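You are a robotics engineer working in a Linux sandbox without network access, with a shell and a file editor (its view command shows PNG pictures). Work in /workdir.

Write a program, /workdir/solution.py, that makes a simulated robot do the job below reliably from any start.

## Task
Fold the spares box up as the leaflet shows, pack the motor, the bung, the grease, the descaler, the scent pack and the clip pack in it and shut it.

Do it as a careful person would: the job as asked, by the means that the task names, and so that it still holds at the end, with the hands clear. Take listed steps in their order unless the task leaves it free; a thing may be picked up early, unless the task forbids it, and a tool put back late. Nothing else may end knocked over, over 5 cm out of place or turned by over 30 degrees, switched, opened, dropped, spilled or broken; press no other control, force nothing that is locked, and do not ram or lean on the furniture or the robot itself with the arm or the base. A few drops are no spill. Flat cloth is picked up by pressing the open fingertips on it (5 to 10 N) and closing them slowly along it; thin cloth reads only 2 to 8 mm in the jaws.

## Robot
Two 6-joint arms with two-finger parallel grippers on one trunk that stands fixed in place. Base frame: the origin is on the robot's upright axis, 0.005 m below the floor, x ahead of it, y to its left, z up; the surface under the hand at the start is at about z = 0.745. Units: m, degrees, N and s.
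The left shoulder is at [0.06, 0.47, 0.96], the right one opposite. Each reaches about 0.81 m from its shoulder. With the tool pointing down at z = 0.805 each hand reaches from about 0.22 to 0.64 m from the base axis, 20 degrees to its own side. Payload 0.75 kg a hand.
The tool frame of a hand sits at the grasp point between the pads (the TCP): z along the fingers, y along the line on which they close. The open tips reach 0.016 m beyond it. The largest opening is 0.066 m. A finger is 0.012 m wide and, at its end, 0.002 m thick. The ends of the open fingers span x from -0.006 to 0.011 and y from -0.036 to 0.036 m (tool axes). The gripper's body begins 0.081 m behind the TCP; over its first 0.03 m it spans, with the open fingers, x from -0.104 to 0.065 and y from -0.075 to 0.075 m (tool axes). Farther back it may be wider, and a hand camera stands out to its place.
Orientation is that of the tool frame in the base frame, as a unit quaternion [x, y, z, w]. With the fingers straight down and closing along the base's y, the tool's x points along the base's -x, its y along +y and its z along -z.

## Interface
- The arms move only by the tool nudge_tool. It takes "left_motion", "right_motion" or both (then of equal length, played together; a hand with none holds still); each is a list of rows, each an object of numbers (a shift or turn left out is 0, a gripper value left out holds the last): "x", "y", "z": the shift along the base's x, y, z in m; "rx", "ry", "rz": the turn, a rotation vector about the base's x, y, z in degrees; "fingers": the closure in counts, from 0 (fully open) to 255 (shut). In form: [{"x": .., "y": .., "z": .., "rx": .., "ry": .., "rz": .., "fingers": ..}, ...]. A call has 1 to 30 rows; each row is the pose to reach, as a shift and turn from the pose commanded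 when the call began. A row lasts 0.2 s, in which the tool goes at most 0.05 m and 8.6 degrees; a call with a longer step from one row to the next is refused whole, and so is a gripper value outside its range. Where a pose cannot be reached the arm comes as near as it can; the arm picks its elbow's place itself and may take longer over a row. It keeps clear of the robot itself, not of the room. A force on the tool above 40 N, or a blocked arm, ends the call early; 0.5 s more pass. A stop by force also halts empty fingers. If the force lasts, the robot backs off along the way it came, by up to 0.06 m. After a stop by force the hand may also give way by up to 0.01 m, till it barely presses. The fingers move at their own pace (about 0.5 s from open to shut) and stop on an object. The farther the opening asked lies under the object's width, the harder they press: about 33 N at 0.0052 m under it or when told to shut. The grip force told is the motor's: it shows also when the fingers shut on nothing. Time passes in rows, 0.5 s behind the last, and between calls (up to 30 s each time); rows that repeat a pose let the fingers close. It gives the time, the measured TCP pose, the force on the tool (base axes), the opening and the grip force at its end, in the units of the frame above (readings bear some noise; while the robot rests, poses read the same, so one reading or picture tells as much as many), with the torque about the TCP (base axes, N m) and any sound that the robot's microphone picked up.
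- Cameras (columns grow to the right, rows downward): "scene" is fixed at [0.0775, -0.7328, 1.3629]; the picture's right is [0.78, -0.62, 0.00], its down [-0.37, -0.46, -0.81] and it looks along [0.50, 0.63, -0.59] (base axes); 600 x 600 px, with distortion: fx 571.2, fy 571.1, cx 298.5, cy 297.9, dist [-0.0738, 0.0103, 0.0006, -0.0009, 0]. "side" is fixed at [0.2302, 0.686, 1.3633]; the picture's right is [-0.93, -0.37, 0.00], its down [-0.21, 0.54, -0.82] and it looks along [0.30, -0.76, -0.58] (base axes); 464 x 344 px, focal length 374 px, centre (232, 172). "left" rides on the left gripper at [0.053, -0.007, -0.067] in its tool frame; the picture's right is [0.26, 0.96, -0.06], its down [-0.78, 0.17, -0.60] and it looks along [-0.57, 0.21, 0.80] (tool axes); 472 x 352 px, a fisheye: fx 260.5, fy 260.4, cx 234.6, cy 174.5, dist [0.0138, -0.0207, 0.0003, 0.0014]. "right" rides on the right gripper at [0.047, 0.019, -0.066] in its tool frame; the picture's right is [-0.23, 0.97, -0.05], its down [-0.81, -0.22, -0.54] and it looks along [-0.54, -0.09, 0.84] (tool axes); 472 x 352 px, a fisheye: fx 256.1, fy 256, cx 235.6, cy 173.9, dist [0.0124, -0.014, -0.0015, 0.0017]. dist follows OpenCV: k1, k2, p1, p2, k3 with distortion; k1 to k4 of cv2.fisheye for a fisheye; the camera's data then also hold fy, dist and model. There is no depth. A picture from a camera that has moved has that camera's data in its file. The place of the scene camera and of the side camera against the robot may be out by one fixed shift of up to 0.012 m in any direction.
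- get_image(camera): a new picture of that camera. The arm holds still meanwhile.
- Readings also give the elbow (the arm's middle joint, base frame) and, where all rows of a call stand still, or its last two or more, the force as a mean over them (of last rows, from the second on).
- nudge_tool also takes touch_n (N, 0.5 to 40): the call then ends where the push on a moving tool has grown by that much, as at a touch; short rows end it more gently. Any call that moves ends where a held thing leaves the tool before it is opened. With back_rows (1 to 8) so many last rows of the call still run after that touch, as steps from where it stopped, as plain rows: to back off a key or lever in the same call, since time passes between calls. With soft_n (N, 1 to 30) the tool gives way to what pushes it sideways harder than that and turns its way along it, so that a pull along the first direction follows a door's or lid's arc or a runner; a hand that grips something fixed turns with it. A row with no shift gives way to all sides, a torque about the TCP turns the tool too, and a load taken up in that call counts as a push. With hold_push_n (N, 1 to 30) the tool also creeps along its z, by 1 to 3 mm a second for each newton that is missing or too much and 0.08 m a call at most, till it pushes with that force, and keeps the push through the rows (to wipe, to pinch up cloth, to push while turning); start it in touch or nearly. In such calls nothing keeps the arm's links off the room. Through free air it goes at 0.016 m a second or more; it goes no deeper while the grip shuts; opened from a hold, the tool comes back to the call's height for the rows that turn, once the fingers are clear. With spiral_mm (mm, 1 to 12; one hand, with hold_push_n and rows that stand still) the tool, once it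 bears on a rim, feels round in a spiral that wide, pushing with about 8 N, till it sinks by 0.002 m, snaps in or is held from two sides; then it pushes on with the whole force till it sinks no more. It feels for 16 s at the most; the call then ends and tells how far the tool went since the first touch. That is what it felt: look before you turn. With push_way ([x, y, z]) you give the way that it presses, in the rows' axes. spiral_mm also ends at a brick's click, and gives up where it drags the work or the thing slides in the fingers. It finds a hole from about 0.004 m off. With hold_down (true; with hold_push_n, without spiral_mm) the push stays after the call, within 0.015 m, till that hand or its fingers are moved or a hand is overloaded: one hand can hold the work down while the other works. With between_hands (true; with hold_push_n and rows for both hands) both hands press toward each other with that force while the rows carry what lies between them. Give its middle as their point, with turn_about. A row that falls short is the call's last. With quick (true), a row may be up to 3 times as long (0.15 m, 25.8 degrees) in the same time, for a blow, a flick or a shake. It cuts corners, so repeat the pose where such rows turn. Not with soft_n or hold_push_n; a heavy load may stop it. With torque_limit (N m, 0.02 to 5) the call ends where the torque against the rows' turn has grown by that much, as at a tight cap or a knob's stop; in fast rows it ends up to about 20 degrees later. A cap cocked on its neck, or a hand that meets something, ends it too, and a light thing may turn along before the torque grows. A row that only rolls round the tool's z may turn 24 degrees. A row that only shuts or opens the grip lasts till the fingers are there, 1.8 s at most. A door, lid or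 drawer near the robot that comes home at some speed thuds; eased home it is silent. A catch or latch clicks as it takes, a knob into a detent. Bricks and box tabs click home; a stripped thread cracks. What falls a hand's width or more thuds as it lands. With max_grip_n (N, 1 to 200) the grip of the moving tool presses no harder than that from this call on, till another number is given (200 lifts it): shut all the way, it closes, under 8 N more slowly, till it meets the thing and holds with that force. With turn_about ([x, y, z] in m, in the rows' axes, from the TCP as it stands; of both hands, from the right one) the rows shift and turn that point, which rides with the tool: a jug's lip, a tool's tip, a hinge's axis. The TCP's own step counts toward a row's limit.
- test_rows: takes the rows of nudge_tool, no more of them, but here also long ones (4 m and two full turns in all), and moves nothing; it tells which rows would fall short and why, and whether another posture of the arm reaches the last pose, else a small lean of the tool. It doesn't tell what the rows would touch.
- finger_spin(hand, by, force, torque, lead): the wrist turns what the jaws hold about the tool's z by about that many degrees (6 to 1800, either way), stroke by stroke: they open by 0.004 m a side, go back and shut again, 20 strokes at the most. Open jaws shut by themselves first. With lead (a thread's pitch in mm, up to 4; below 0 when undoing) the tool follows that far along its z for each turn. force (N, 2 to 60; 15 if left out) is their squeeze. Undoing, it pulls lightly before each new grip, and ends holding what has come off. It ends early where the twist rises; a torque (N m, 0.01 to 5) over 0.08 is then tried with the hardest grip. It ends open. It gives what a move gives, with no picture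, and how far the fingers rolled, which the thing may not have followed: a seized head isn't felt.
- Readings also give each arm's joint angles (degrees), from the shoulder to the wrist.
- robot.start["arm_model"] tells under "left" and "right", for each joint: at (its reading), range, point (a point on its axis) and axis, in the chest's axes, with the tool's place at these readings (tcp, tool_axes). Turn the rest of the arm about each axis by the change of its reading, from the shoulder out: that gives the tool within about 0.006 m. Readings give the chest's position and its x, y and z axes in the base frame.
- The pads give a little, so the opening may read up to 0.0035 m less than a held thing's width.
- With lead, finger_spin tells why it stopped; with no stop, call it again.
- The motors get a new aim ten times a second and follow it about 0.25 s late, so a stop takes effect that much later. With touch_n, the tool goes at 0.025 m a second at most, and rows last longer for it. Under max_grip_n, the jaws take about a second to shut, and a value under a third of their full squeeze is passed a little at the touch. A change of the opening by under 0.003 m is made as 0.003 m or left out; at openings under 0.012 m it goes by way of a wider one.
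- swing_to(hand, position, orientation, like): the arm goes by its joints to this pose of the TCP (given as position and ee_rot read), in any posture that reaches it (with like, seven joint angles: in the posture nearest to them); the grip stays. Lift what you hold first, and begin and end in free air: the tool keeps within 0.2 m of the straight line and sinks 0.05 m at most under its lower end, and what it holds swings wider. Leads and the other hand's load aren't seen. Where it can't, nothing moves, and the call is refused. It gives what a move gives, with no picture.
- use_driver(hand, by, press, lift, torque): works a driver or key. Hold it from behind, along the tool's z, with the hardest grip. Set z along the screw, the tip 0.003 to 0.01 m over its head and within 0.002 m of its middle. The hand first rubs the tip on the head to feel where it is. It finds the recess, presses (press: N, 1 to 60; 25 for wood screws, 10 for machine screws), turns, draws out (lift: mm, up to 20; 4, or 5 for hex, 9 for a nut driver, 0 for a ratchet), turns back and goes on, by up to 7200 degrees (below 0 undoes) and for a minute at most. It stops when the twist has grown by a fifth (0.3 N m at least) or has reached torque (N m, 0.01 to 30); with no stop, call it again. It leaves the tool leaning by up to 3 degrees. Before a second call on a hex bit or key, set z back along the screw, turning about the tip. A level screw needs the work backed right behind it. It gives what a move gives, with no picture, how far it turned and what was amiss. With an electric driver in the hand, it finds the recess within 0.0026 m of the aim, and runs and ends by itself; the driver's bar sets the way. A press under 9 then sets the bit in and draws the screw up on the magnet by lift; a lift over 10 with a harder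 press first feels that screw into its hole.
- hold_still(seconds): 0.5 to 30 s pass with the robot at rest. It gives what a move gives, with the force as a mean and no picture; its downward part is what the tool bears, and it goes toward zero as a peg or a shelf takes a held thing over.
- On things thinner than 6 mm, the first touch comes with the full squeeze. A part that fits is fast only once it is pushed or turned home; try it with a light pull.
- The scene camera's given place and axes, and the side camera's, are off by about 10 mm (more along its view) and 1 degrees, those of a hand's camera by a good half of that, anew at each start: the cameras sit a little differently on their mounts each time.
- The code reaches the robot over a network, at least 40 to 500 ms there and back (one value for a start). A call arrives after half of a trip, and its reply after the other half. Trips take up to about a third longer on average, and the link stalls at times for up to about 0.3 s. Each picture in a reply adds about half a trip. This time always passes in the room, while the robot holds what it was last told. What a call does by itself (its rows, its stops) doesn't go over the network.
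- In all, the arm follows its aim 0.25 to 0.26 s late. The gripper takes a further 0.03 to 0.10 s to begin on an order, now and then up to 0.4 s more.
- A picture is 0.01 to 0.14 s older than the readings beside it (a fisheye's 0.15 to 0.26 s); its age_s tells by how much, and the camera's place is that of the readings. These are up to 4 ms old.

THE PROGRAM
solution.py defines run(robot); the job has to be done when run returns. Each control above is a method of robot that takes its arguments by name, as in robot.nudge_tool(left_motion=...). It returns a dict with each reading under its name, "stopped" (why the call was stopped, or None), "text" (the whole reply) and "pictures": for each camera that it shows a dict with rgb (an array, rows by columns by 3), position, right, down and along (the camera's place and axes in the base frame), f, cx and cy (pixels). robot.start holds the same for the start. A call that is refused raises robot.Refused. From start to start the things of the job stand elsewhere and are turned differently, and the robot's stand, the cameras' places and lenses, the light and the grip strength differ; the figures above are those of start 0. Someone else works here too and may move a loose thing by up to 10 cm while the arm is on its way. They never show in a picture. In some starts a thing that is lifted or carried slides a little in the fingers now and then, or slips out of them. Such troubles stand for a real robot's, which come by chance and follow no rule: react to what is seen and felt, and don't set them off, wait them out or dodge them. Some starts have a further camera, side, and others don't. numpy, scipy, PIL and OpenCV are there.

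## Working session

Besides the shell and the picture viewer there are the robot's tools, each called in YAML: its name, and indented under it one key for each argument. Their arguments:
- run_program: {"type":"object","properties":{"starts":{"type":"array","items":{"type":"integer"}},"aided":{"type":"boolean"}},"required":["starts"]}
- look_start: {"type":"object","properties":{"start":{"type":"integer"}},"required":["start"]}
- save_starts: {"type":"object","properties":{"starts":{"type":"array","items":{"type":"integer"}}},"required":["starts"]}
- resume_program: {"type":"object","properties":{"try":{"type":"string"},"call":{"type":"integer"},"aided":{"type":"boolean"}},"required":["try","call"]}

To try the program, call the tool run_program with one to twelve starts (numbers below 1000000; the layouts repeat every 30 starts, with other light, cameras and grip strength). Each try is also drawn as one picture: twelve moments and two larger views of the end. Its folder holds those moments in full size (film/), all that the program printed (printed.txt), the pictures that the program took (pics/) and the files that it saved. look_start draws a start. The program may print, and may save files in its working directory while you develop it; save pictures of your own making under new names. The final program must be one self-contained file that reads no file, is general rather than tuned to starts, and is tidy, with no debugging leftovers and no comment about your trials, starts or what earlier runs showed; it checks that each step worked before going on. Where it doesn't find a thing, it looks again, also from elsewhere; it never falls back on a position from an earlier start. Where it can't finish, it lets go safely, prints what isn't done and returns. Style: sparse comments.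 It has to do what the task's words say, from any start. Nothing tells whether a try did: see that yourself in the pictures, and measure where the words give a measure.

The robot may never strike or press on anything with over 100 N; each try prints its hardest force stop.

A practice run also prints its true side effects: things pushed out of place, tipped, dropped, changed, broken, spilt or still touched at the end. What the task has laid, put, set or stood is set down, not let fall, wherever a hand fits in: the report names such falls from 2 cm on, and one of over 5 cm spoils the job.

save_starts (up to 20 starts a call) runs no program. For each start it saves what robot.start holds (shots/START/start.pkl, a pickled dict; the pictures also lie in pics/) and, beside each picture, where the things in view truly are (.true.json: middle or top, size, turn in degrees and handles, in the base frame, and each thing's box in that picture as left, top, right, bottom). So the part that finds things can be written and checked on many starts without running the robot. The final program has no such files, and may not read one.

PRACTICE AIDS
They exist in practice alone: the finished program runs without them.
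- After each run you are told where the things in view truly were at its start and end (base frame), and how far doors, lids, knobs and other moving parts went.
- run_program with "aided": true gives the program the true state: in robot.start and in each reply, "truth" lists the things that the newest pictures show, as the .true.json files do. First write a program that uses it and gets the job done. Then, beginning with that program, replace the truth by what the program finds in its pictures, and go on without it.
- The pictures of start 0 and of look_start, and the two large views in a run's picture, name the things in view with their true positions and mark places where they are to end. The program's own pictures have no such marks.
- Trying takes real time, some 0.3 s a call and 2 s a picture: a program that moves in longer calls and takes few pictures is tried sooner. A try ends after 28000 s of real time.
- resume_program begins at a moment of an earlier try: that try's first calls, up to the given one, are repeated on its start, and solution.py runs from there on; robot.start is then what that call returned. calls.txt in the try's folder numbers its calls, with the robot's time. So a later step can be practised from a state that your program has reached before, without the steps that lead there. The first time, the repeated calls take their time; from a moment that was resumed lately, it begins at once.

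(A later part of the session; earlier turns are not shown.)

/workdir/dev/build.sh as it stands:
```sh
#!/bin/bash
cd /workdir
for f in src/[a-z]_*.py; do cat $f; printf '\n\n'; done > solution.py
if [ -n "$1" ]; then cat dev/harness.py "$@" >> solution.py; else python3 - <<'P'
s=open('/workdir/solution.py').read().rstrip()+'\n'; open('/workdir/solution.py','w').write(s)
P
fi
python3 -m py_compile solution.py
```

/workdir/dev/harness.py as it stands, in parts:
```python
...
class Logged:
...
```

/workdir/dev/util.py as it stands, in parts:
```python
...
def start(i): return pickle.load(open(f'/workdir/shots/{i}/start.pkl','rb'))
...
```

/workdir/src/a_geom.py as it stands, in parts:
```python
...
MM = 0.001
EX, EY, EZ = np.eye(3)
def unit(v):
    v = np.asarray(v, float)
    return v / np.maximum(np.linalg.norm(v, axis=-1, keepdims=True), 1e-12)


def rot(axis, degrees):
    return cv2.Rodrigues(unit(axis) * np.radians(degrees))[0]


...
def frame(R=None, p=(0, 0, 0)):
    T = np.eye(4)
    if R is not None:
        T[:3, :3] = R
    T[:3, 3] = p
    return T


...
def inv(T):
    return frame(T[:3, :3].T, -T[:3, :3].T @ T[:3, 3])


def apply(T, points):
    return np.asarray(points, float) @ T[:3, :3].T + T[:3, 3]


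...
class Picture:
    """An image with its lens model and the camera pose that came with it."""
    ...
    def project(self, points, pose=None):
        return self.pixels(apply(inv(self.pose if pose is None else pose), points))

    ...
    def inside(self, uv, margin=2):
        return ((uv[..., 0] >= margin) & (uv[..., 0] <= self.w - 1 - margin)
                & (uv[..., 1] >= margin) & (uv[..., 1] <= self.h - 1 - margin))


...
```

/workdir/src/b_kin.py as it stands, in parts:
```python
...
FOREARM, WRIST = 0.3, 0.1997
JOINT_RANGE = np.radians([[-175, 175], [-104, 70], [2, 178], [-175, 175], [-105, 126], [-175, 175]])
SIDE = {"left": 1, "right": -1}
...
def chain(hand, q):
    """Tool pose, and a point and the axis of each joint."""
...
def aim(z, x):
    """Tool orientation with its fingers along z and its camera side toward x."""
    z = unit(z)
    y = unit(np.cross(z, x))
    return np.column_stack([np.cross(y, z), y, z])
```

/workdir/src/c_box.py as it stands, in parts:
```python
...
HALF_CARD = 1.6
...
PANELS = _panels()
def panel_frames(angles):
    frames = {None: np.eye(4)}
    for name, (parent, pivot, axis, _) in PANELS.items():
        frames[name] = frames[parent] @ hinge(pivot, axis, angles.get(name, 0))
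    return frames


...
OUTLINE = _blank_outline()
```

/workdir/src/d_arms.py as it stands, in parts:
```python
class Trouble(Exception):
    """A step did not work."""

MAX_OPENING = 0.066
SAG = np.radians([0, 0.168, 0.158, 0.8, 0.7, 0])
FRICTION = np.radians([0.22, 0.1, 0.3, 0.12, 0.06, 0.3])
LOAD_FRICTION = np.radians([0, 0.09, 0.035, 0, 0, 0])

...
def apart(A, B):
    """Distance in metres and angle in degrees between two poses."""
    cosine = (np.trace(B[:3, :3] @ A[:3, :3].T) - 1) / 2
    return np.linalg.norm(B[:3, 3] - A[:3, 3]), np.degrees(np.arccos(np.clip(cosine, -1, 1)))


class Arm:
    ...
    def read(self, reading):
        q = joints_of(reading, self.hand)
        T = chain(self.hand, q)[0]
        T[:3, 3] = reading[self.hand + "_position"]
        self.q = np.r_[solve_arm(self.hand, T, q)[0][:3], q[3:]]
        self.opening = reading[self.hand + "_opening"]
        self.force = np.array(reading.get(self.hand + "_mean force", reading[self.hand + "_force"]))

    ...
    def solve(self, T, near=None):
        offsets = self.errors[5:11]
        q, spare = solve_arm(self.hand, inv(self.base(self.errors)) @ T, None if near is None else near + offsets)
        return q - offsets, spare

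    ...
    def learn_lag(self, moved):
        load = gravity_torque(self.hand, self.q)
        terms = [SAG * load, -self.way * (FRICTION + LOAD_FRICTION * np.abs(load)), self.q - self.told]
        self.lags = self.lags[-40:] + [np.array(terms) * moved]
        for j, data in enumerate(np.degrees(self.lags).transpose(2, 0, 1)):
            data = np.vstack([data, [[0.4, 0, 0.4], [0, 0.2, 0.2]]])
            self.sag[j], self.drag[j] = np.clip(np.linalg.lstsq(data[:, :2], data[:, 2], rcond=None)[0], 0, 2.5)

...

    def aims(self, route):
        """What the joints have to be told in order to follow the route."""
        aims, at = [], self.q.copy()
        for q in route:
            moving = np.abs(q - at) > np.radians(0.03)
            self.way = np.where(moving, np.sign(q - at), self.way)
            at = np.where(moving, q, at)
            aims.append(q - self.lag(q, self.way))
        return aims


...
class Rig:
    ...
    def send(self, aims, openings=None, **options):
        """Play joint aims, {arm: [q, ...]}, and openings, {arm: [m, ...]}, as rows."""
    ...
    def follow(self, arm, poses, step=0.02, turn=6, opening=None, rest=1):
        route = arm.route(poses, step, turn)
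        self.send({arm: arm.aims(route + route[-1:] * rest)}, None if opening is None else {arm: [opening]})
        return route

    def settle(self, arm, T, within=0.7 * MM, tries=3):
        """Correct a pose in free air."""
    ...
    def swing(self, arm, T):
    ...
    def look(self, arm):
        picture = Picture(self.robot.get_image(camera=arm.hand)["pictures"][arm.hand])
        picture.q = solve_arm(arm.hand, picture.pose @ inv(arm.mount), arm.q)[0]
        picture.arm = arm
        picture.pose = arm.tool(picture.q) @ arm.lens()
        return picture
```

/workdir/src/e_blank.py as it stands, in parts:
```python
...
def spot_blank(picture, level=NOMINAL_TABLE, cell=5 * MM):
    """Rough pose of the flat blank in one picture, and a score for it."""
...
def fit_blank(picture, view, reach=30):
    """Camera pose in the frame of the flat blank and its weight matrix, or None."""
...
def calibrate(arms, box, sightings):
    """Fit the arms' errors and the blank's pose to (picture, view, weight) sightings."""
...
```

View /workdir/tmp/a.png

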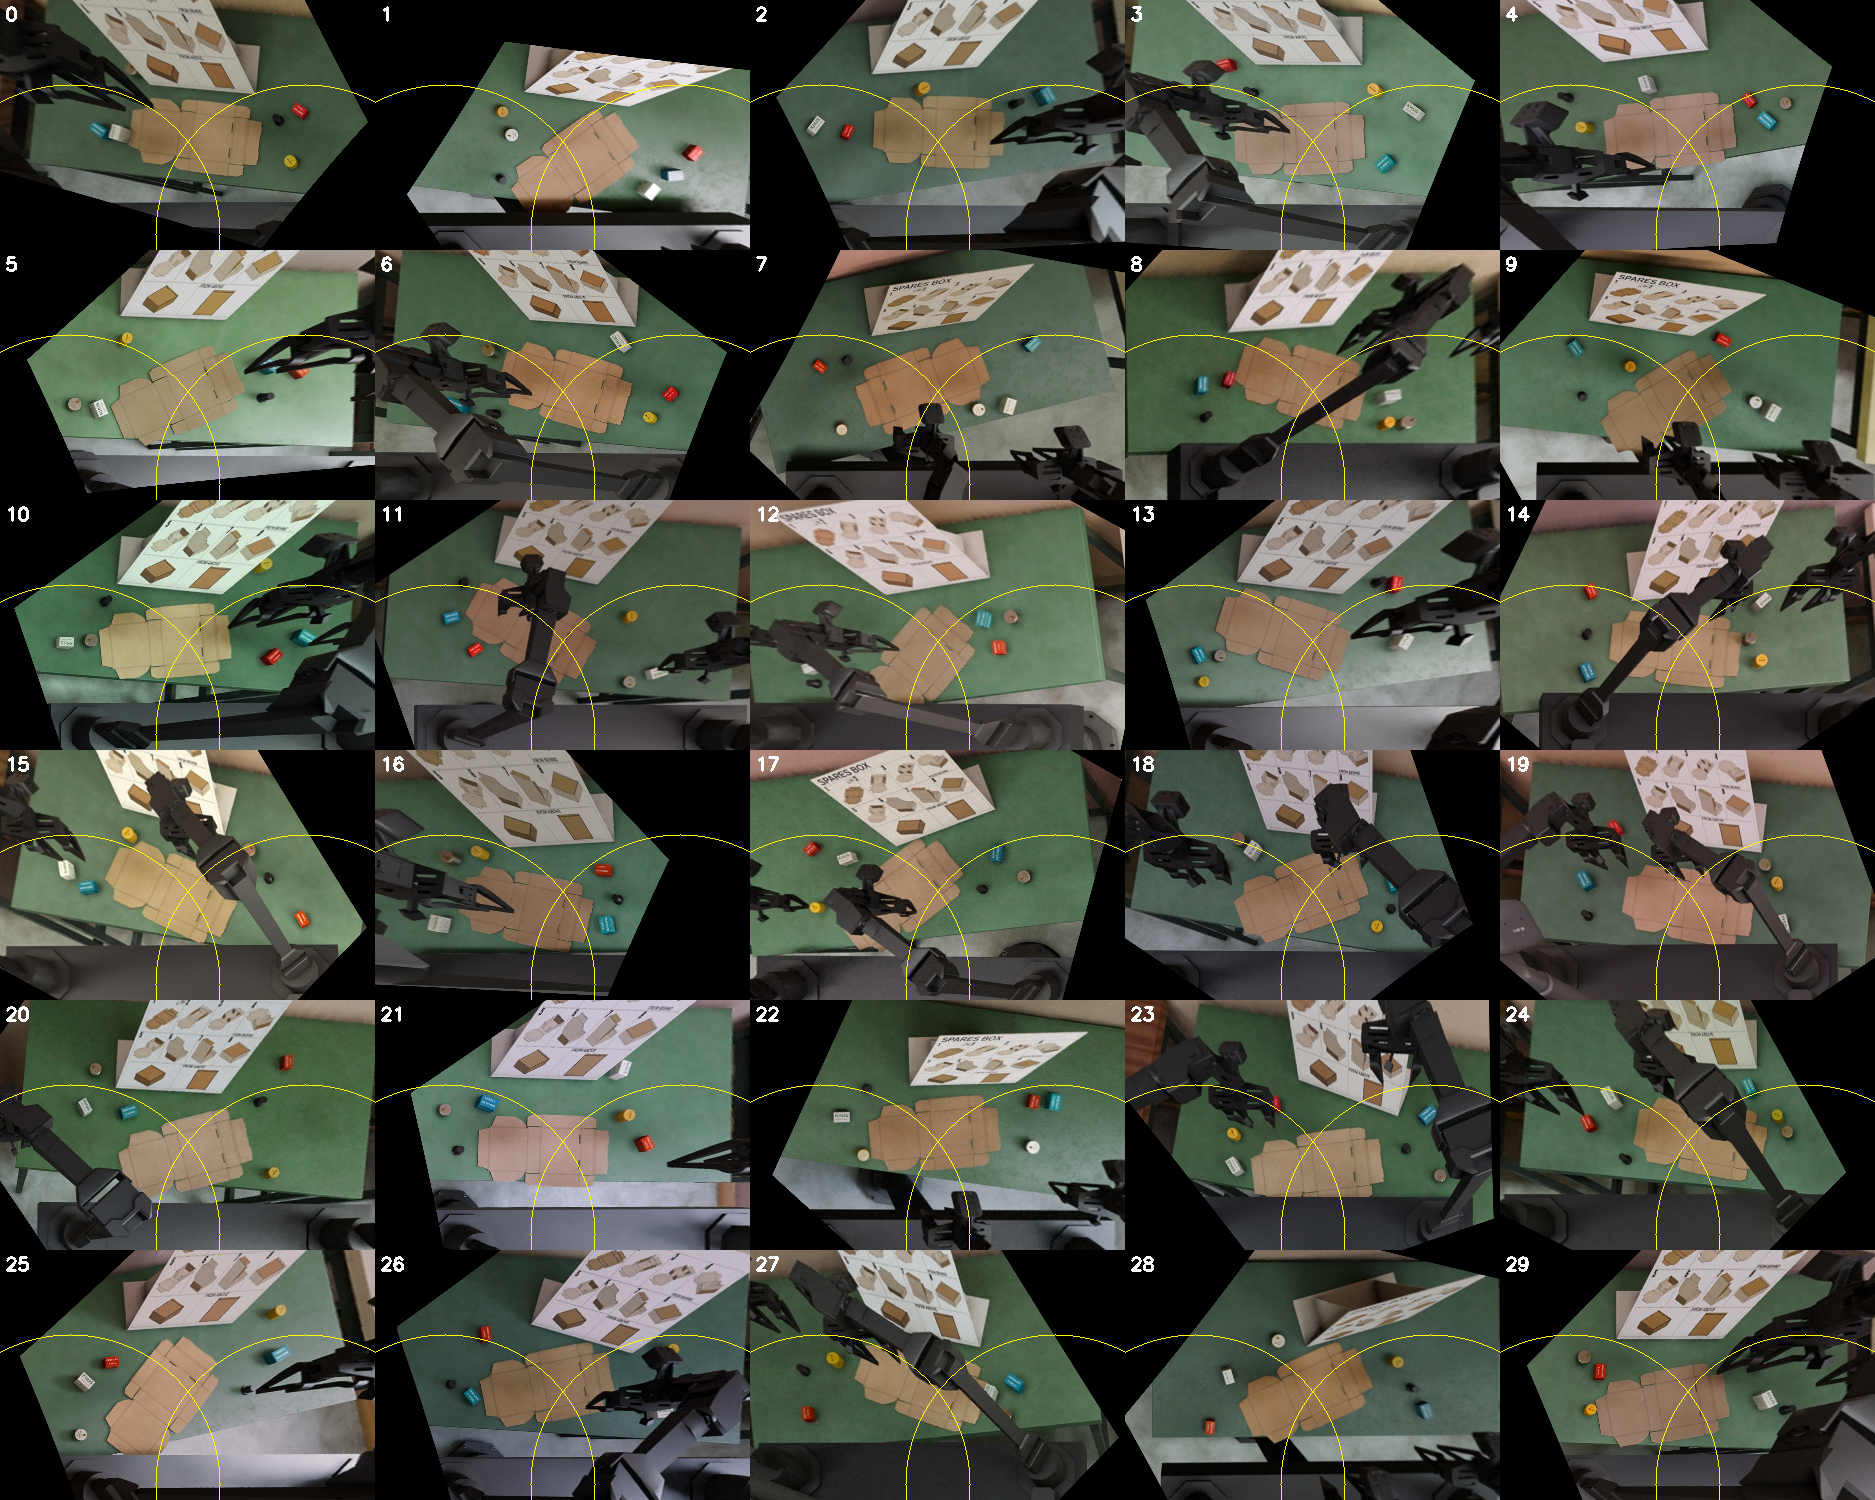

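```bash
cd /workdir && cat > src/f_plan.py <<'E'
TIP = np.array([3, 0, 15]) * MM
FINGER_BALLS = np.array([
    (0, 1, 14, 1), (6, 1, 14, 1), (-1, 3, 7, 2.5), (7, 3, 7, 2.5), (-3, 4, -1, 3.5), (8, 4, -1, 3.5),
    (-6, 6, -10, 5), (9, 6, -10, 5), (-10, 9, -21, 6.5), (12, 9, -21, 6.5), (-14, 11, -33, 8), (15, 11, -33, 8),
    (-20, 14, -47, 9), (21, 14, -47, 9), (-10, 16, -63, 13), (10, 16, -63, 13)]) * MM
BODY_BALLS = np.array(
    [(x, y, -85, 16) for x in (-9, 9) for y in (-62, -37, -12, 12, 37, 62)]
    + [(52, -12, -78, 13), (52, 12, -78, 13), (32, 0, -82, 14), (-92, -10, -112, 20), (-92, 10, -112, 20),
       (-60, 0, -121, 18), (-15, 0, -115, 30), (0, 0, -155, 32), (0, 0, -200, 42)]) * MM
STAND_FRONT, STAND_TOP = 0.2, 0.84


def fingertip(finger=0, opening=0.0):
    """Tool-frame tip of the finger on the +y or -y side, or the middle between both."""
    return TIP + EY * finger * (opening / 2 + MM)


def hand_balls(opening):
    finger = FINGER_BALLS + [0, opening / 2, 0, 0]
    return np.vstack([finger, finger * [1, -1, 1, 1], BODY_BALLS])


def arm_balls(arm, route, opening):
    """Centres (steps, balls, 3) and radii of spheres that cover the hand and the forearm."""
    balls, base = hand_balls(opening), arm.base(arm.errors)
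    along = np.linspace(0, 0.85, 6)[:, None]
    centres = []
    for q in route:
        tool, points, _ = chain(arm.hand, q + arm.errors[5:11])
        centres.append(np.vstack([apply(tool, balls[:, :3]), points[2] + along * (points[3] - points[2])]))
    return apply(base, centres), np.r_[balls[:, 3], [0.04] * len(along)]


def block_distance(points, low, high):
    d = np.maximum(low - points, points - high)
    return np.linalg.norm(np.maximum(d, 0), axis=-1) + np.minimum(d.max(-1), 0)


def posture_margin(q, spare):
    """1 or more for an easy posture, below 0 for one that cannot be used."""
    limits = np.degrees(min((q - JOINT_RANGE[:, 0]).min(), (JOINT_RANGE[:, 1] - q).min()))
    return min((spare - 0.004) / 0.025, (limits - 4) / 15, (np.degrees(q[4]) - 9) / 15, (102 - np.degrees(q[4])) / 8)


class Scene:
    """What is known of the table and the things on it."""

    def __init__(self):
        self.box = None
        self.angles = {}
        self.table = NOMINAL_TABLE
        self.blocks = {}

    def gaps(self, centres, radii, skip=()):
        """Distance of each sphere from the nearest obstacle; the fingers may touch what is in skip."""
        fingers = np.arange(len(radii)) < 2 * len(FINGER_BALLS)
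        found = {"table": centres[..., 2] - self.table,
                 "stand": block_distance(centres, [-1, -1, 0], [STAND_FRONT, 1, STAND_TOP])}
        for name, (pose, low, high) in self.blocks.items():
            found[name] = block_distance(apply(inv(pose), centres), low, high)
        if self.box is not None:
            frames = panel_frames(self.angles)
            for name, (_, _, _, outline) in PANELS.items():
                found[name] = block_distance(apply(inv(self.box @ frames[name]), centres),
                                             np.append(outline.min(0), -HALF_CARD * MM),
                                             np.append(outline.max(0), HALF_CARD * MM))
        return np.min([np.where(fingers & (name in skip), 1, d) for name, d in found.items()], 0) - radii


def ball_gaps(centres, radii, others, other_radii):
    squares = (centres ** 2).sum(-1)[..., None] + (others ** 2).sum(-1) - 2 * centres @ others.T
    return (np.sqrt(np.maximum(squares, 0)) - other_radii).min(-1) - radii


def joint_line(arm, a, b, step=0.02, turn=5.5):
    move = np.abs(b - a)
    count = int(np.ceil(max(np.degrees(move).max() / turn, apart(arm.tool(a), arm.tool(b))[0] / step, 1)))
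    while True:
        line = [a + (b - a) * i / count for i in range(count + 1)]
        poses = [chain(arm.hand, q)[0] for q in line]
        excess = (np.array([apart(A, B) for A, B in zip(poses, poses[1:])]) / [1.4 * step, 1.15 * turn]).max()
        if excess <= 1:
            return line[1:]
        count = int(np.ceil(count * excess))


class Mover(Rig):
    """Moves through free air that keep clear of the scene and of the other arm."""

    def __init__(self, robot):
        super().__init__(robot)
        self.scene = Scene()
        self.random = np.random.default_rng(0)

    def clearance(self, arm, route, opening, skip=(), alone=False):
        centres, radii = arm_balls(arm, route, opening)
        gaps = self.scene.gaps(centres, radii, skip).min(1)
        if alone:
            return gaps
        other = self.other(arm)
        others, other_radii = arm_balls(other, [other.q], other.opening)
        return np.minimum(gaps, ball_gaps(centres, radii, others[0], other_radii).min(1) - 8 * MM)

    def _detours(self, arm, goal):
        def moved(q, up, back):
            T = arm.tool(q)
            wrist = T[:3, 3] - T[:3, 2] * WRIST - arm.shoulder
            shifted = wrist + EZ * up - unit(wrist * [1, 1, 0]) * back
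            shifted *= min(1, 0.595 / np.linalg.norm(shifted))
            raised = arm.solve(frame(T[:3, :3], T[:3, 3] + shifted - wrist), q)[0]
            return raised if posture_margin(raised, 1) > 0 else np.r_[raised[:3], q[3:]]

        yield []
        for up, back in ((0.03, 0), (0.07, 0), (0.07, 0.06), (0.12, 0.03), (0.12, 0.12), (0.2, 0.06), (0.2, 0.18)):
            yield [moved(goal, up, back)]
            yield [moved(arm.q, up, back)]
            yield [moved(arm.q, up, back), moved(goal, up, back)]
        for _ in range(150):
            ends = [moved(q, *self.random.uniform(0, [0.2, 0.15])) for q in (arm.q, goal)]
            for q in ends:
                q[0] += self.random.normal(0, 0.12)
            middle = moved(sum(ends) / 2, *self.random.uniform(0, [0.1, 0.15]))
            yield [ends[0], middle, ends[1]]

    def plan(self, arm, goal, opening, margin=0.018):
        ends = self.clearance(arm, [arm.q, goal], opening)
        places = [arm.tool(q)[:3, 3] for q in (arm.q, goal)]
        best = (-1, None)
        for vias in self._detours(arm, goal):
            if any(posture_margin(q, 1) < -0.3 for q in vias):
                continue
            stops = [arm.q] + vias + [goal]
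            route = [q for a, b in zip(stops, stops[1:]) for q in joint_line(arm, a, b)]
            path = np.array([chain(arm.hand, q + arm.errors[5:11])[0][:3, 3] for q in route])
            path = apply(arm.base(arm.errors), path)
            needed = np.min([np.full(len(route), margin)] + [gap - 3 * MM + 0.2 * np.linalg.norm(path - p, axis=1)
                                                             for gap, p in zip(ends, places)], 0)
            slack = (self.clearance(arm, route, opening) - needed).min()
            if slack > best[0]:
                best = slack, route
            if slack >= 0:
                break
        if best[0] < -0.01:
            raise Trouble("no clear way for the %s arm" % arm.hand)
        return best[1]

    def travel(self, arm, T, opening=None, exact=False):
        goal, spare = arm.solve(T)
        if posture_margin(goal, spare) < -0.15:
            raise Trouble("a place is out of the %s arm's reach" % arm.hand)
        opening = arm.asked if opening is None else opening
        route = [arm.q] + self.plan(arm, goal, max(opening, arm.opening))
        self.send({arm: arm.aims(route[1:] + route[-1:] * 2)}, None if opening == arm.asked else {arm: [opening]})
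        arm.learn_lag((route[-1] - route[max(0, len(route) - 4)]) * arm.way > np.radians(0.7))
        if exact:
            self.settle(arm, T)

    def park(self, arm):
        self.travel(arm, frame(aim(-EZ, rot(EZ, -30 * SIDE[arm.hand]) @ -EX), [0.34, SIDE[arm.hand] * 0.42, 0.98]))
E
cat > src/g_survey.py <<'E'
def pointing(azimuth, tilt, roll):
    """Tool orientation: fingers tilted from straight down toward the azimuth, then rolled.

    At roll 0 the hand camera is underneath, on the side away from the azimuth."""
    return rot(EZ, azimuth) @ rot(EY, 180 - tilt) @ rot(EZ, roll)


def bearing(arm, point):
    d = point - arm.shoulder
    return np.degrees(np.arctan2(d[1], d[0]))


class Surveyor(Mover):
    """Finds the blank and uses it to calibrate the arms."""

    def find_blank(self):
        pictures = [Picture(data) for data in self.robot.start["pictures"].values()]
        spots = sorted(((*spot_blank(p), p) for p in pictures), key=lambda s: -s[1])
        for box, _, picture in spots:
            if fit_blank(picture, inv(box) @ picture.pose, 20):
                self.scene.box = box
                return
        raise Trouble("the flat box was not found")

    def calibration_views(self, arm, count):
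        """Varied postures from which the hand camera sees much of the blank's outline."""
        lens, options = Picture(self.robot.start["pictures"][arm.hand]), []
        outline = apply(self.scene.box, OUTLINE[0])
        for _ in range(4000):
            target = apply(self.scene.box, [0, 0.06, 0]) + self.random.normal(0, [0.04, 0.07, 0])
            R = pointing(bearing(arm, target) + self.random.uniform(-80, 80), self.random.uniform(0, 55),
                         self.random.uniform(-180, 180))
            sight = R @ unit([-0.72, 0, 0.7])
            if sight[2] > -0.5:
                continue
            T = frame(R, target + sight * self.random.uniform(0.17, 0.3) / sight[2] - R @ arm.mount[:3, 3])
            q, spare = arm.solve(T)
            if posture_margin(q, spare) < 0.4 or abs(q[3]) > 1.5 or T[0, 3] > 0.48 or T[2, 3] < self.scene.table + 0.1:
                continue
            uv = lens.project(outline, T @ arm.mount)
            if (lens.inside(uv, 15) & ((uv[:, 1] < 140) | (abs(uv[:, 0] - lens.c[0]) < 80))).sum() < 140:
                continue
            if self.clearance(arm, [q], MAX_OPENING)[0] > 0.05:
                options.append(q)
            if len(options) >= 80:
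                break
        options, scale = np.array(options), np.array([2, 2, 2, 1, 1.5, 0.6])
        chosen = [options[np.argmax([arm.tool(q)[2, 3] - arm.tool(q)[2, 2] * 0.2 for q in options])]]
        while len(chosen) < count:
            chosen.append(options[np.min([np.linalg.norm((options - q) * scale, axis=1) for q in chosen], 0).argmax()])
        views = [chosen.pop(0)]
        while chosen:
            views.append(chosen.pop(int(np.argmin([np.abs(q - views[-1]).max() for q in chosen]))))
        return views

    def calibrate_arms(self):
        sightings = []
        arms = list(self.arms.values())
        for arm in arms:
            self.swing(arm, frame(aim(-EZ, -EX), [0.33, SIDE[arm.hand] * 0.4, 1.0]))
        for arm in arms:
            own = 0
            for q in self.calibration_views(arm, 11):
                self.travel(arm, arm.tool(q), MAX_OPENING)
                picture = self.look(arm)
                fit = fit_blank(picture, inv(self.scene.box) @ picture.pose, 20) if own else None
                fit = fit or fit_blank(picture, inv(spot_blank(picture)[0]) @ picture.pose)
                fit = fit or fit_blank(picture, inv(self.scene.box) @ picture.pose, 45)
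                if fit:
                    sightings.append((picture, *fit))
                    own += 1
                    if own in (1, 3, 6):
                        self.scene.box = calibrate(arms, self.scene.box, sightings)[0]
            self.park(arm)
        self.scene.box, misses = calibrate(arms, self.scene.box, sightings)
        self.scene.table = self.scene.box[2, 3] - HALF_CARD * MM
        print("calibration", misses)
E
cat >> dev/harness.py <<'E'


def checkpoint(job, name):
    robot = job.robot; job.robot = None
    keep = job.reply; job.reply = None
    _pk.dump((job.__dict__, robot.base + robot.n), open(f'ck_{name}.pkl', 'wb'))
    job.robot = robot; job.reply = keep
    print('CHECKPOINT', name, 'call', robot.base + robot.n)


def restore(cls, robot, path):
    job = cls.__new__(cls)
    state, robot.base = _pk.load(open('/workdir/runs/' + path, 'rb'))
    job.__dict__.update(state); job.robot = robot; job.reply = robot.start
    return job


Logged.base = 0


def truth_line(job, cams=('scene',), tag=''):
    seen = {}
    for c in cams:
        job.robot.get_image(camera=c); seen.update(job.robot.fresh)
    b = seen.get('spares box')
    B = job.scene.box
    short = lambda k: ''.join(w[0].upper() if i < len(k.split()) - 1 else w for i, w in enumerate(k.split()))
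    print(tag, '#%d' % (job.robot.base + job.robot.n), 'box', b and ((np.array(b['centre']) - B[:3, 3]) * 1000, round(b['yaw'] - np.degrees(np.arctan2(B[1, 0], B[0, 0]))), b['tilt']).__repr__().replace('array', '').replace(' ', ''),
          ' '.join('%s=%.0f' % (short(k), t['now']) for k, t in sorted(seen.items()) if 'now' in t and abs(t['now']) > 0.5))
    return seen
E
cat > dev/e3.py <<'E'
def experiment(robot):
    job = Surveyor(robot)
    job.find_blank()
    job.calibrate_arms()
    for a in job.arms.values():
        print(a.errors / ERROR_SPREAD, a.sag, a.drag)
    truth_line(job)
    job.fingers(job.arms['left'], 0)
    checkpoint(job, 'cal')
E
dev/build.sh dev/e3.py
```

```text
(no output)
```

run_program:
  starts: [21]
  aided: true

```text
start 21: the program ran to its end; ended at 149 s after 52 calls; force stops 0; side effects: none; picture: runs/006_start21/film.png
truly, at the start (base frame, m): spares box middle [0.398, 0.012, 0.747], turned -2.0 degrees; motor middle [0.555, 0.48, 0.76], turned 17.0 degrees; spares box inside top [0.398, 0.013, 0.748], turned -2.0 degrees; bung middle [0.4, 0.423, 0.756], turned 64.0 degrees; grease middle [0.532, -0.232, 0.756], turned 166.0 degrees; descaler middle [0.581, 0.314, 0.757], turned 69.0 degrees; scent pack middle [0.711, -0.208, 0.758], turned 161.0 degrees; clip pack middle [0.424, -0.312, 0.754], turned -153.0 degrees; spares box wall top middle [0.392, -0.124, 0.747], turned to -0.0 degrees (shut 90.0, open 0.0); spares box front wall middle [0.393, -0.096, 0.747], turned to -0.0 degrees (shut 90.0, open 0.0); spares box left front ear middle [0.277, -0.091, 0.747], turned to -0.0 degrees (shut 90.0, open 0.0); spares box inner wall middle [0.391, -0.153, 0.747], turned to -0.0 degrees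 (shut 90.0, open 0.0); spares box left side middle [0.28, 0.016, 0.747], turned to -0.0 degrees (shut 90.0, open 0.0); spares box left back ear middle [0.285, 0.123, 0.747], turned to 0.0 degrees (shut 90.0, open 0.0); spares box left lid wing middle [0.299, 0.228, 0.747], turned to 0.0 degrees (shut 90.0, open 0.0); spares box right front ear middle [0.51, -0.1, 0.747], turned to -0.0 degrees (shut 90.0, open 0.0)
truly, at the end (base frame, m): spares box middle [0.398, 0.012, 0.747], turned -2.0 degrees; motor middle [0.555, 0.48, 0.76], turned 17.0 degrees; spares box inside top [0.398, 0.013, 0.748], turned -2.0 degrees; bung middle [0.4, 0.423, 0.756], turned 64.0 degrees; grease middle [0.532, -0.232, 0.756], turned 166.0 degrees; descaler middle [0.581, 0.314, 0.757], turned 69.0 degrees; scent pack middle [0.711, -0.208, 0.758], turned 161.0 degrees; clip pack middle [0.424, -0.312, 0.754], turned -153.0 degrees; spares box lid flap middle [0.409, 0.318, 0.747], turned to 0.0 degrees (shut 90.0, open 0.0); spares box left lid wing middle [0.299, 0.228, 0.747], turned to 0.0 degrees (shut 90.0, open 0.0); spares box lid middle [0.405, 0.221, 0.747], turned to 0.0 degrees (shut 90.0, open 0.0); spares box inner wall middle [0.391, -0.153, 0.747], turned to -0.0 degrees (shut 90.0, open 0.0); spares box right lid wing middle [0.512, 0.22, 0.747], turned to 0.0 degrees (shut 90.0, open 0.0); spares box wall top middle [0.392, -0.124, 0.747], turned to -0.0 degrees (shut 90.0, open 0.0); spares box left back ear middle [0.285, 0.123, 0.747], turned to 0.0 degrees (shut 90.0, open 0.0); spares box back wall middle [0.402, 0.119, 0.747], turned to -0.0 degrees (shut 90.0, open 0.0)
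truly, parts that move: spares box wall top turns from 90 (shut) to 0 (open) degrees: -0 at the start, -0 to -0 on the way, -0 at the end; spares box front wall turns from 90 (shut) to 0 (open) degrees: -0 at the start, -0 to -0 on the way, -0 at the end; spares box left front ear turns from 90 (shut) to 0 (open) degrees: -0 at the start, -0 to -0 on the way, -0 at the end; spares box inner wall turns from 90 (shut) to 0 (open) degrees: -0 at the start, -0 to -0 on the way, -0 at the end; spares box left side turns from 90 (shut) to 0 (open) degrees: -0 at the start, -0 to -0 on the way, -0 at the end; spares box left back ear turns from 90 (shut) to 0 (open) degrees: 0 at the start, 0 to 0 on the way, 0 at the end; spares box left lid wing turns from 90 (shut) to 0 (open) degrees: 0 at the start, 0 to 0 on the way, 0 at the end; spares box right front ear turns from 90 (shut) to 0 (open) degrees: -0 at the start, -0 to -0 on the way, -0 at the end
calibration [1.  0.8 0.5 0.7 0.8 0.9 1.2 1.3 0.9 1.3 0.7 1.1 0.7 0.8 1.2 1.1 1.3 0.9 1.3 0.9 1.8 0.5]
[ 0.   0.2 -0.2 -0.1  0.4  0.2 -0.3 -0.1 -1.1 -0.5 -1.  -0.9 -0.4  0.6  1.  -0.4 -0.4] [1.  1.  1.1 0.7 0.8 1. ] [1.3 1.1 1.2 1.3 1.7 0.8]
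[-0.  -0.2  0.2 -0.4 -1.4 -0.1  1.  -0.2 -0.5  0.5  0.2  1.   0.6 -0.4  0.5  0.  -0. ] [1.  1.  1.  1.2 0.8 1. ] [1.1 1.  0.9 0.8 2.5 0.8]
 #51 box (([-0.3,6.1,1.3]),1,0) 
Traceback (most recent call last):
  File "solution.py", line 864, in run
    experiment(r)
    ~~~~~~~~~~^^^
  File "solution.py", line 908, in experiment
    checkpoint(job, 'cal')
    ~~~~~~~~~~^^^^^^^^^^^^
  File "solution.py", line 875, in checkpoint
    _pk.dump((job.__dict__, robot.base + robot.n), open(f'ck_{name}.pkl', 'wb'))
    ~~~~~~~~^^^^^^^^^^^^^^^^^^^^^^^^^^^^^^^^^^^^^^^^^^^^^^^^^^^^^^^^^^^^^^^^^^^^
_pickle.PicklingError: Can't pickle <class '<run_path>.Arm'>: import of module '<run_path>' failed

real time 93
```

```bash
cd /workdir && python3 - <<'E'
s=open('dev/harness.py').read()
a=s.index('def checkpoint');b=s.index('Logged.base = 0')
s=s[:a]+'''import sys as _sys, types as _types


def _register():
    m = _sys.modules.setdefault('devstate', _types.ModuleType('devstate'))
    for k, v in list(globals().items()):
        if isinstance(v, type) and v.__module__ in (__name__, 'devstate'):
            v.__module__ = 'devstate'; setattr(m, k, v)


def checkpoint(job, name):
    _register()
    robot = job.robot
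    _pk.dump(({k: v for k, v in job.__dict__.items() if k not in ('robot', 'reply')}, robot.base + robot.n), open(f'ck_{name}.pkl', 'wb'))
    print('CHECKPOINT', name, 'call', robot.base + robot.n)


def restore(cls, robot, path):
    _register()
    job = cls.__new__(cls)
    state, robot.base = _pk.load(open('/workdir/runs/' + path, 'rb'))
    job.__dict__.update(state); job.robot = robot; job.reply = robot.start
    return job


'''+s[b:]
open('dev/harness.py','w').write(s)
s=open('src/d_arms.py').read()
s=s.replace('''    def aims(self, route):
        """What the joints have to be told in order to follow the route."""
        aims, at = [], self.q.copy()
        for q in route:''','''    def give(self, q, force):
        """How far the aims have to lead the joints for the fingertips to push with that force."""
        tool, points, axes = chain(self.hand, q)
        return np.cross(axes, apply(tool, TIP) - points) @ force / STIFFNESS

    def aims(self, route):
        """What the joints have to be told in order to follow the route."""
        aims, at = [], self.q.copy()
        for q in route:''')
s=s.replace("MAX_OPENING = 0.066\n","MAX_OPENING = 0.066\nTIP = np.array([3, 0, 15]) * MM\nSTIFFNESS = np.array([45, 265, 227, 78, 37, 10.4])\n")
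open('src/d_arms.py','w').write(s)
s=open('src/f_plan.py').read()
s=s.replace("TIP = np.array([3, 0, 15]) * MM\n","")
open('src/f_plan.py','w').write(s)
E
cat > dev/tools.py <<'E'
def corner(R, finger=0, opening=0.0):
    return fingertip(finger, opening) - EX * 5 * MM * np.clip(R[2, 0] * 20, -1, 1)


def at(job, R, p, tip):
    """Pose with tool point tip at box point p (mm, z above the table)."""
    B = job.scene.box
    R = B[:3, :3] @ R
    return frame(R, apply(B, np.array(p, float) * MM - EZ * HALF_CARD * MM) - R @ tip)


def where(job, arm, tip):
    return apply(inv(job.scene.box) @ arm.tool(), tip) / MM + EZ * HALF_CARD


def hold(job, arm, R, p, force=8, verbose=False):
    tip = corner(R)
    job.travel(arm, at(job, R, [p[0], p[1], 25], tip), 0)
    job.follow(arm, [at(job, R, [p[0], p[1], 0], tip)], step=0.005)
    if verbose: print('touch', where(job, arm, tip), arm.force)
    job.send({arm: [arm.told + arm.give(arm.q, -EZ * force * k / 3) for k in (1, 2, 3, 3, 3)]})
    print('hold', where(job, arm, tip), arm.force)
E
cat > dev/e4.py <<'E'
def experiment(robot):
    job = Surveyor(robot)
    job.find_blank()
    job.calibrate_arms()
    L, Rr = job.arms['left'], job.arms['right']
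    job.fingers(L, 0)
    checkpoint(job, 'cal')
    hold(job, L, pointing(-55, 25, 0), [-20, 60], 8, True)
    R = pointing(78, 42, 20); tip = corner(R, -1, MAX_OPENING)
    job.travel(Rr, at(job, R, [153, -60, 20], tip), MAX_OPENING, exact=True)
    print('above', where(job, Rr, tip), Rr.force)
    job.follow(Rr, [at(job, R, [153, -60, -2], tip)], step=0.005)
    print('down', where(job, Rr, tip), Rr.force)
    checkpoint(job, 'down')
    for p in ([143, -60, -1], [135, -60, -1], [131, -60, 6], [129, -60, 14], [124, -60, 24], [112, -60, 30], [100, -60, 32], [90, -60, 32], [125, -60, 32], [75, -60, 32], [120, -60, 32], [60, -60, 32], [120, -60, 32]):
        job.follow(Rr, [at(job, R, p, tip)], step=0.004)
        truth_line(job, ('right', 'side'), f'{p} {where(job, Rr, tip)} {Rr.force}')
E
dev/build.sh dev/tools.py dev/e4.py
cat > dev/mont.py <<'E'
import sys,glob,cv2,numpy as np,os
run=sorted(glob.glob('/workdir/runs/'+sys.argv[1]+'*'))[-1]
cams=sys.argv[2].split(',');sl=slice(*[int(x) if x else None for x in sys.argv[3].split(':')]) if len(sys.argv)>3 else slice(None)
n=int(sys.argv[4]) if len(sys.argv)>4 else 4
crop=[int(x) for x in sys.argv[5].split(',')] if len(sys.argv)>5 else None
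fs=sorted([f for c in cams for f in glob.glob(f'{run}/pics/*_{c}.png')],key=lambda f:int(os.path.basename(f).split('_')[0]))
fs=[f for f in fs if not os.path.basename(f).startswith('000')][sl]
ims=[]
for f in fs:
    im=cv2.imread(f)
    if crop and ('scene' in f or 'side' in f): im=im[crop[1]:crop[3],crop[0]:crop[2]]
    k=min(400/im.shape[1],300/im.shape[0]);im=cv2.resize(im,None,fx=k,fy=k,interpolation=cv2.INTER_AREA if k<1 else cv2.INTER_CUBIC)[:300,:400]
    o=np.zeros((300,400,3),np.uint8);o[:im.shape[0],:im.shape[1]]=im
    cv2.putText(o,os.path.basename(f)[:-4],(4,14),0,.5,(0,255,255),1);ims.append(o)
while len(ims)%n: ims.append(ims[0]*0)
cv2.imwrite('/workdir/tmp/a.png',np.vstack([np.hstack(ims[i:i+n]) for i in range(0,len(ims),n)]))
print(run,len(fs))
E
```

```text
(no output)
```

run_program:
  starts: [21]
  aided: true

```text
start 21: the program ran to its end; ended at 226 s after 98 calls; force stops 0; side effects: spares is still touched; picture: runs/007_start21/film.png
truly, at the start (base frame, m): spares box middle [0.398, 0.012, 0.747], turned -2.0 degrees; motor middle [0.555, 0.48, 0.76], turned 17.0 degrees; spares box inside top [0.398, 0.013, 0.748], turned -2.0 degrees; bung middle [0.4, 0.423, 0.756], turned 64.0 degrees; grease middle [0.532, -0.232, 0.756], turned 166.0 degrees; descaler middle [0.581, 0.314, 0.757], turned 69.0 degrees; scent pack middle [0.711, -0.208, 0.758], turned 161.0 degrees; clip pack middle [0.424, -0.312, 0.754], turned -153.0 degrees; spares box wall top middle [0.392, -0.124, 0.747], turned to -0.0 degrees (shut 90.0, open 0.0); spares box front wall middle [0.393, -0.096, 0.747], turned to -0.0 degrees (shut 90.0, open 0.0); spares box left front ear middle [0.277, -0.091, 0.747], turned to -0.0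 degrees (shut 90.0, open 0.0); spares box inner wall middle [0.391, -0.153, 0.747], turned to -0.0 degrees (shut 90.0, open 0.0); spares box left side middle [0.28, 0.016, 0.747], turned to -0.0 degrees (shut 90.0, open 0.0); spares box left back ear middle [0.285, 0.123, 0.747], turned to 0.0 degrees (shut 90.0, open 0.0); spares box left lid wing middle [0.299, 0.228, 0.747], turned to 0.0 degrees (shut 90.0, open 0.0); spares box right front ear middle [0.51, -0.1, 0.747], turned to -0.0 degrees (shut 90.0, open 0.0)
truly, at the end (base frame, m): spares box middle [0.398, 0.008, 0.747], turned -3.0 degrees; motor middle [0.555, 0.48, 0.76], turned 17.0 degrees; spares box inside top [0.398, 0.01, 0.748], turned -3.0 degrees; bung middle [0.4, 0.423, 0.756], turned 64.0 degrees; grease middle [0.532, -0.232, 0.756], turned 166.0 degrees; descaler middle [0.581, 0.314, 0.757], turned 69.0 degrees; scent pack middle [0.711, -0.208, 0.758], turned 161.0 degrees; clip pack middle [0.424, -0.312, 0.754], turned -153.0 degrees; spares box back wall middle [0.404, 0.115, 0.747], turned to 0.0 degrees (shut 90.0, open 0.0); spares box right side middle [0.515, 0.002, 0.747], turned to 0.2 degrees (shut 90.0, open 0.0); spares box right front ear middle [0.509, -0.106, 0.747], turned to -0.0 degrees (shut 90.0, open 0.0); spares box left back ear middle [0.287, 0.122, 0.747], turned to 0.0 degrees (shut 90.0, open 0.0); spares box left side middle [0.281, 0.015, 0.747], turned to 0.0 degrees (shut 90.0, open 0.0); spares box front wall middle [0.392, -0.099, 0.747], turned to -0.0 degrees (shut 90.0, open 0.0); spares box wall top middle [0.39, -0.128, 0.747], turned to 0.0 degrees (shut 90.0, open 0.0); spares box right back ear middle [0.521, 0.108, 0.747], turned to 0.0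 degrees (shut 90.0, open 0.0)
truly, parts that move: spares box wall top turns from 90 (shut) to 0 (open) degrees: -0 at the start, -0 to -0 on the way, 0 at the end; spares box front wall turns from 90 (shut) to 0 (open) degrees: -0 at the start, -0 to -0 on the way, -0 at the end; spares box left front ear turns from 90 (shut) to 0 (open) degrees: -0 at the start, -0 to -0 on the way, -0 at the end; spares box inner wall turns from 90 (shut) to 0 (open) degrees: -0 at the start, -0 to -0 on the way, -0 at the end; spares box left side turns from 90 (shut) to 0 (open) degrees: -0 at the start, -0 to -0 on the way, 0 at the end; spares box left back ear turns from 90 (shut) to 0 (open) degrees: 0 at the start, 0 to 0 on the way, 0 at the end; spares box left lid wing turns from 90 (shut) to 0 (open) degrees: 0 at the start, 0 to 0 on the way, 0 at the end; spares box right front ear turns from 90 (shut) to 0 (open) degrees: -0 at the start, -0 to -0 on the way, -0 at the end
calibration [1.  0.9 0.5 0.7 0.9 0.8 1.3 1.3 0.9 1.3 0.8 1.1 0.6 0.8 1.2 1.  1.3 0.7 1.3 1.  1.4 0.4]
CHECKPOINT cal call 51
touch [-17.9  57.4   4.5] [-5.3  5.4  8.5]
hold [-17.9  57.2   4.6] [-4.1  3.9 14. ]
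above [154.4 -58.8  22. ] [-7.4 -5.   3.4]
down [155.1 -57.9   3.2] [-7.5 -6.6  8.5]
CHECKPOINT down call 59
[143, -60, -1] [148.  -61.1   3.3] [ 8.4  5.6 -4.5] #62 box (([1.6,3.2,1.4]),1,0) 
[135, -60, -1] [144.1 -64.2   4.4] [10.4  4.3 -4.6] #65 box (([-0.4,3.2,1.4]),0,0) 
[131, -60, 6] [131.3 -59.6   6.6] [ 8.9  5.3 -5.3] #68 box (([-0.4,2.2,1.4]),0,0) 
[129, -60, 14] [129.7 -60.5  14. ] [ 6.9  4.9 -5.1] #71 box (([-0.4,2.2,1.4]),0,0) 
[124, -60, 24] [124.3 -60.1  24.2] [ 7.7  4.9 -5.1] #74 box (([-0.4,2.2,1.4]),0,0) 
[112, -60, 30] [112.6 -59.3  30.2] [ 7.7  4.  -4.8] #77 box (([-0.4,2.2,1.4]),0,0) 
[100, -60, 32] [100.6 -59.4  32.1] [ 7.2  5.9 -4.7] #80 box (([-0.4,2.2,1.4]),0,0) 
[90, -60, 32] [ 90.7 -59.1  32.8] [ 7.8  5.5 -4. ] #83 box (([-0.4,2.2,1.4]),0,0) 
[125, -60, 32] [124.9 -59.7  31.8] [-8.2 -5.4  2.9] #86 box (([-0.4,2.2,1.4]),0,0) 
[75, -60, 32] [ 74.9 -60.5  32. ] [ 7.6  5.  -4.2] #89 box (([-0.4,2.2,1.4]),0,0) 
[120, -60, 32] [119.5 -59.2  32.4] [-7.4 -4.7  2.5] #92 box (([-0.4,2.2,1.4]),0,0) 
[60, -60, 32] [ 60.1 -59.8  32.6] [ 7.6  4.7 -4.6] #95 box (([-0.4,2.2,1.4]),0,0) 
[120, -60, 32] [119.1 -59.8  32.6] [-6.6 -5.1  2.9] #98 box (([-0.4,2.2,1.4]),0,0) 
real time 195
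```

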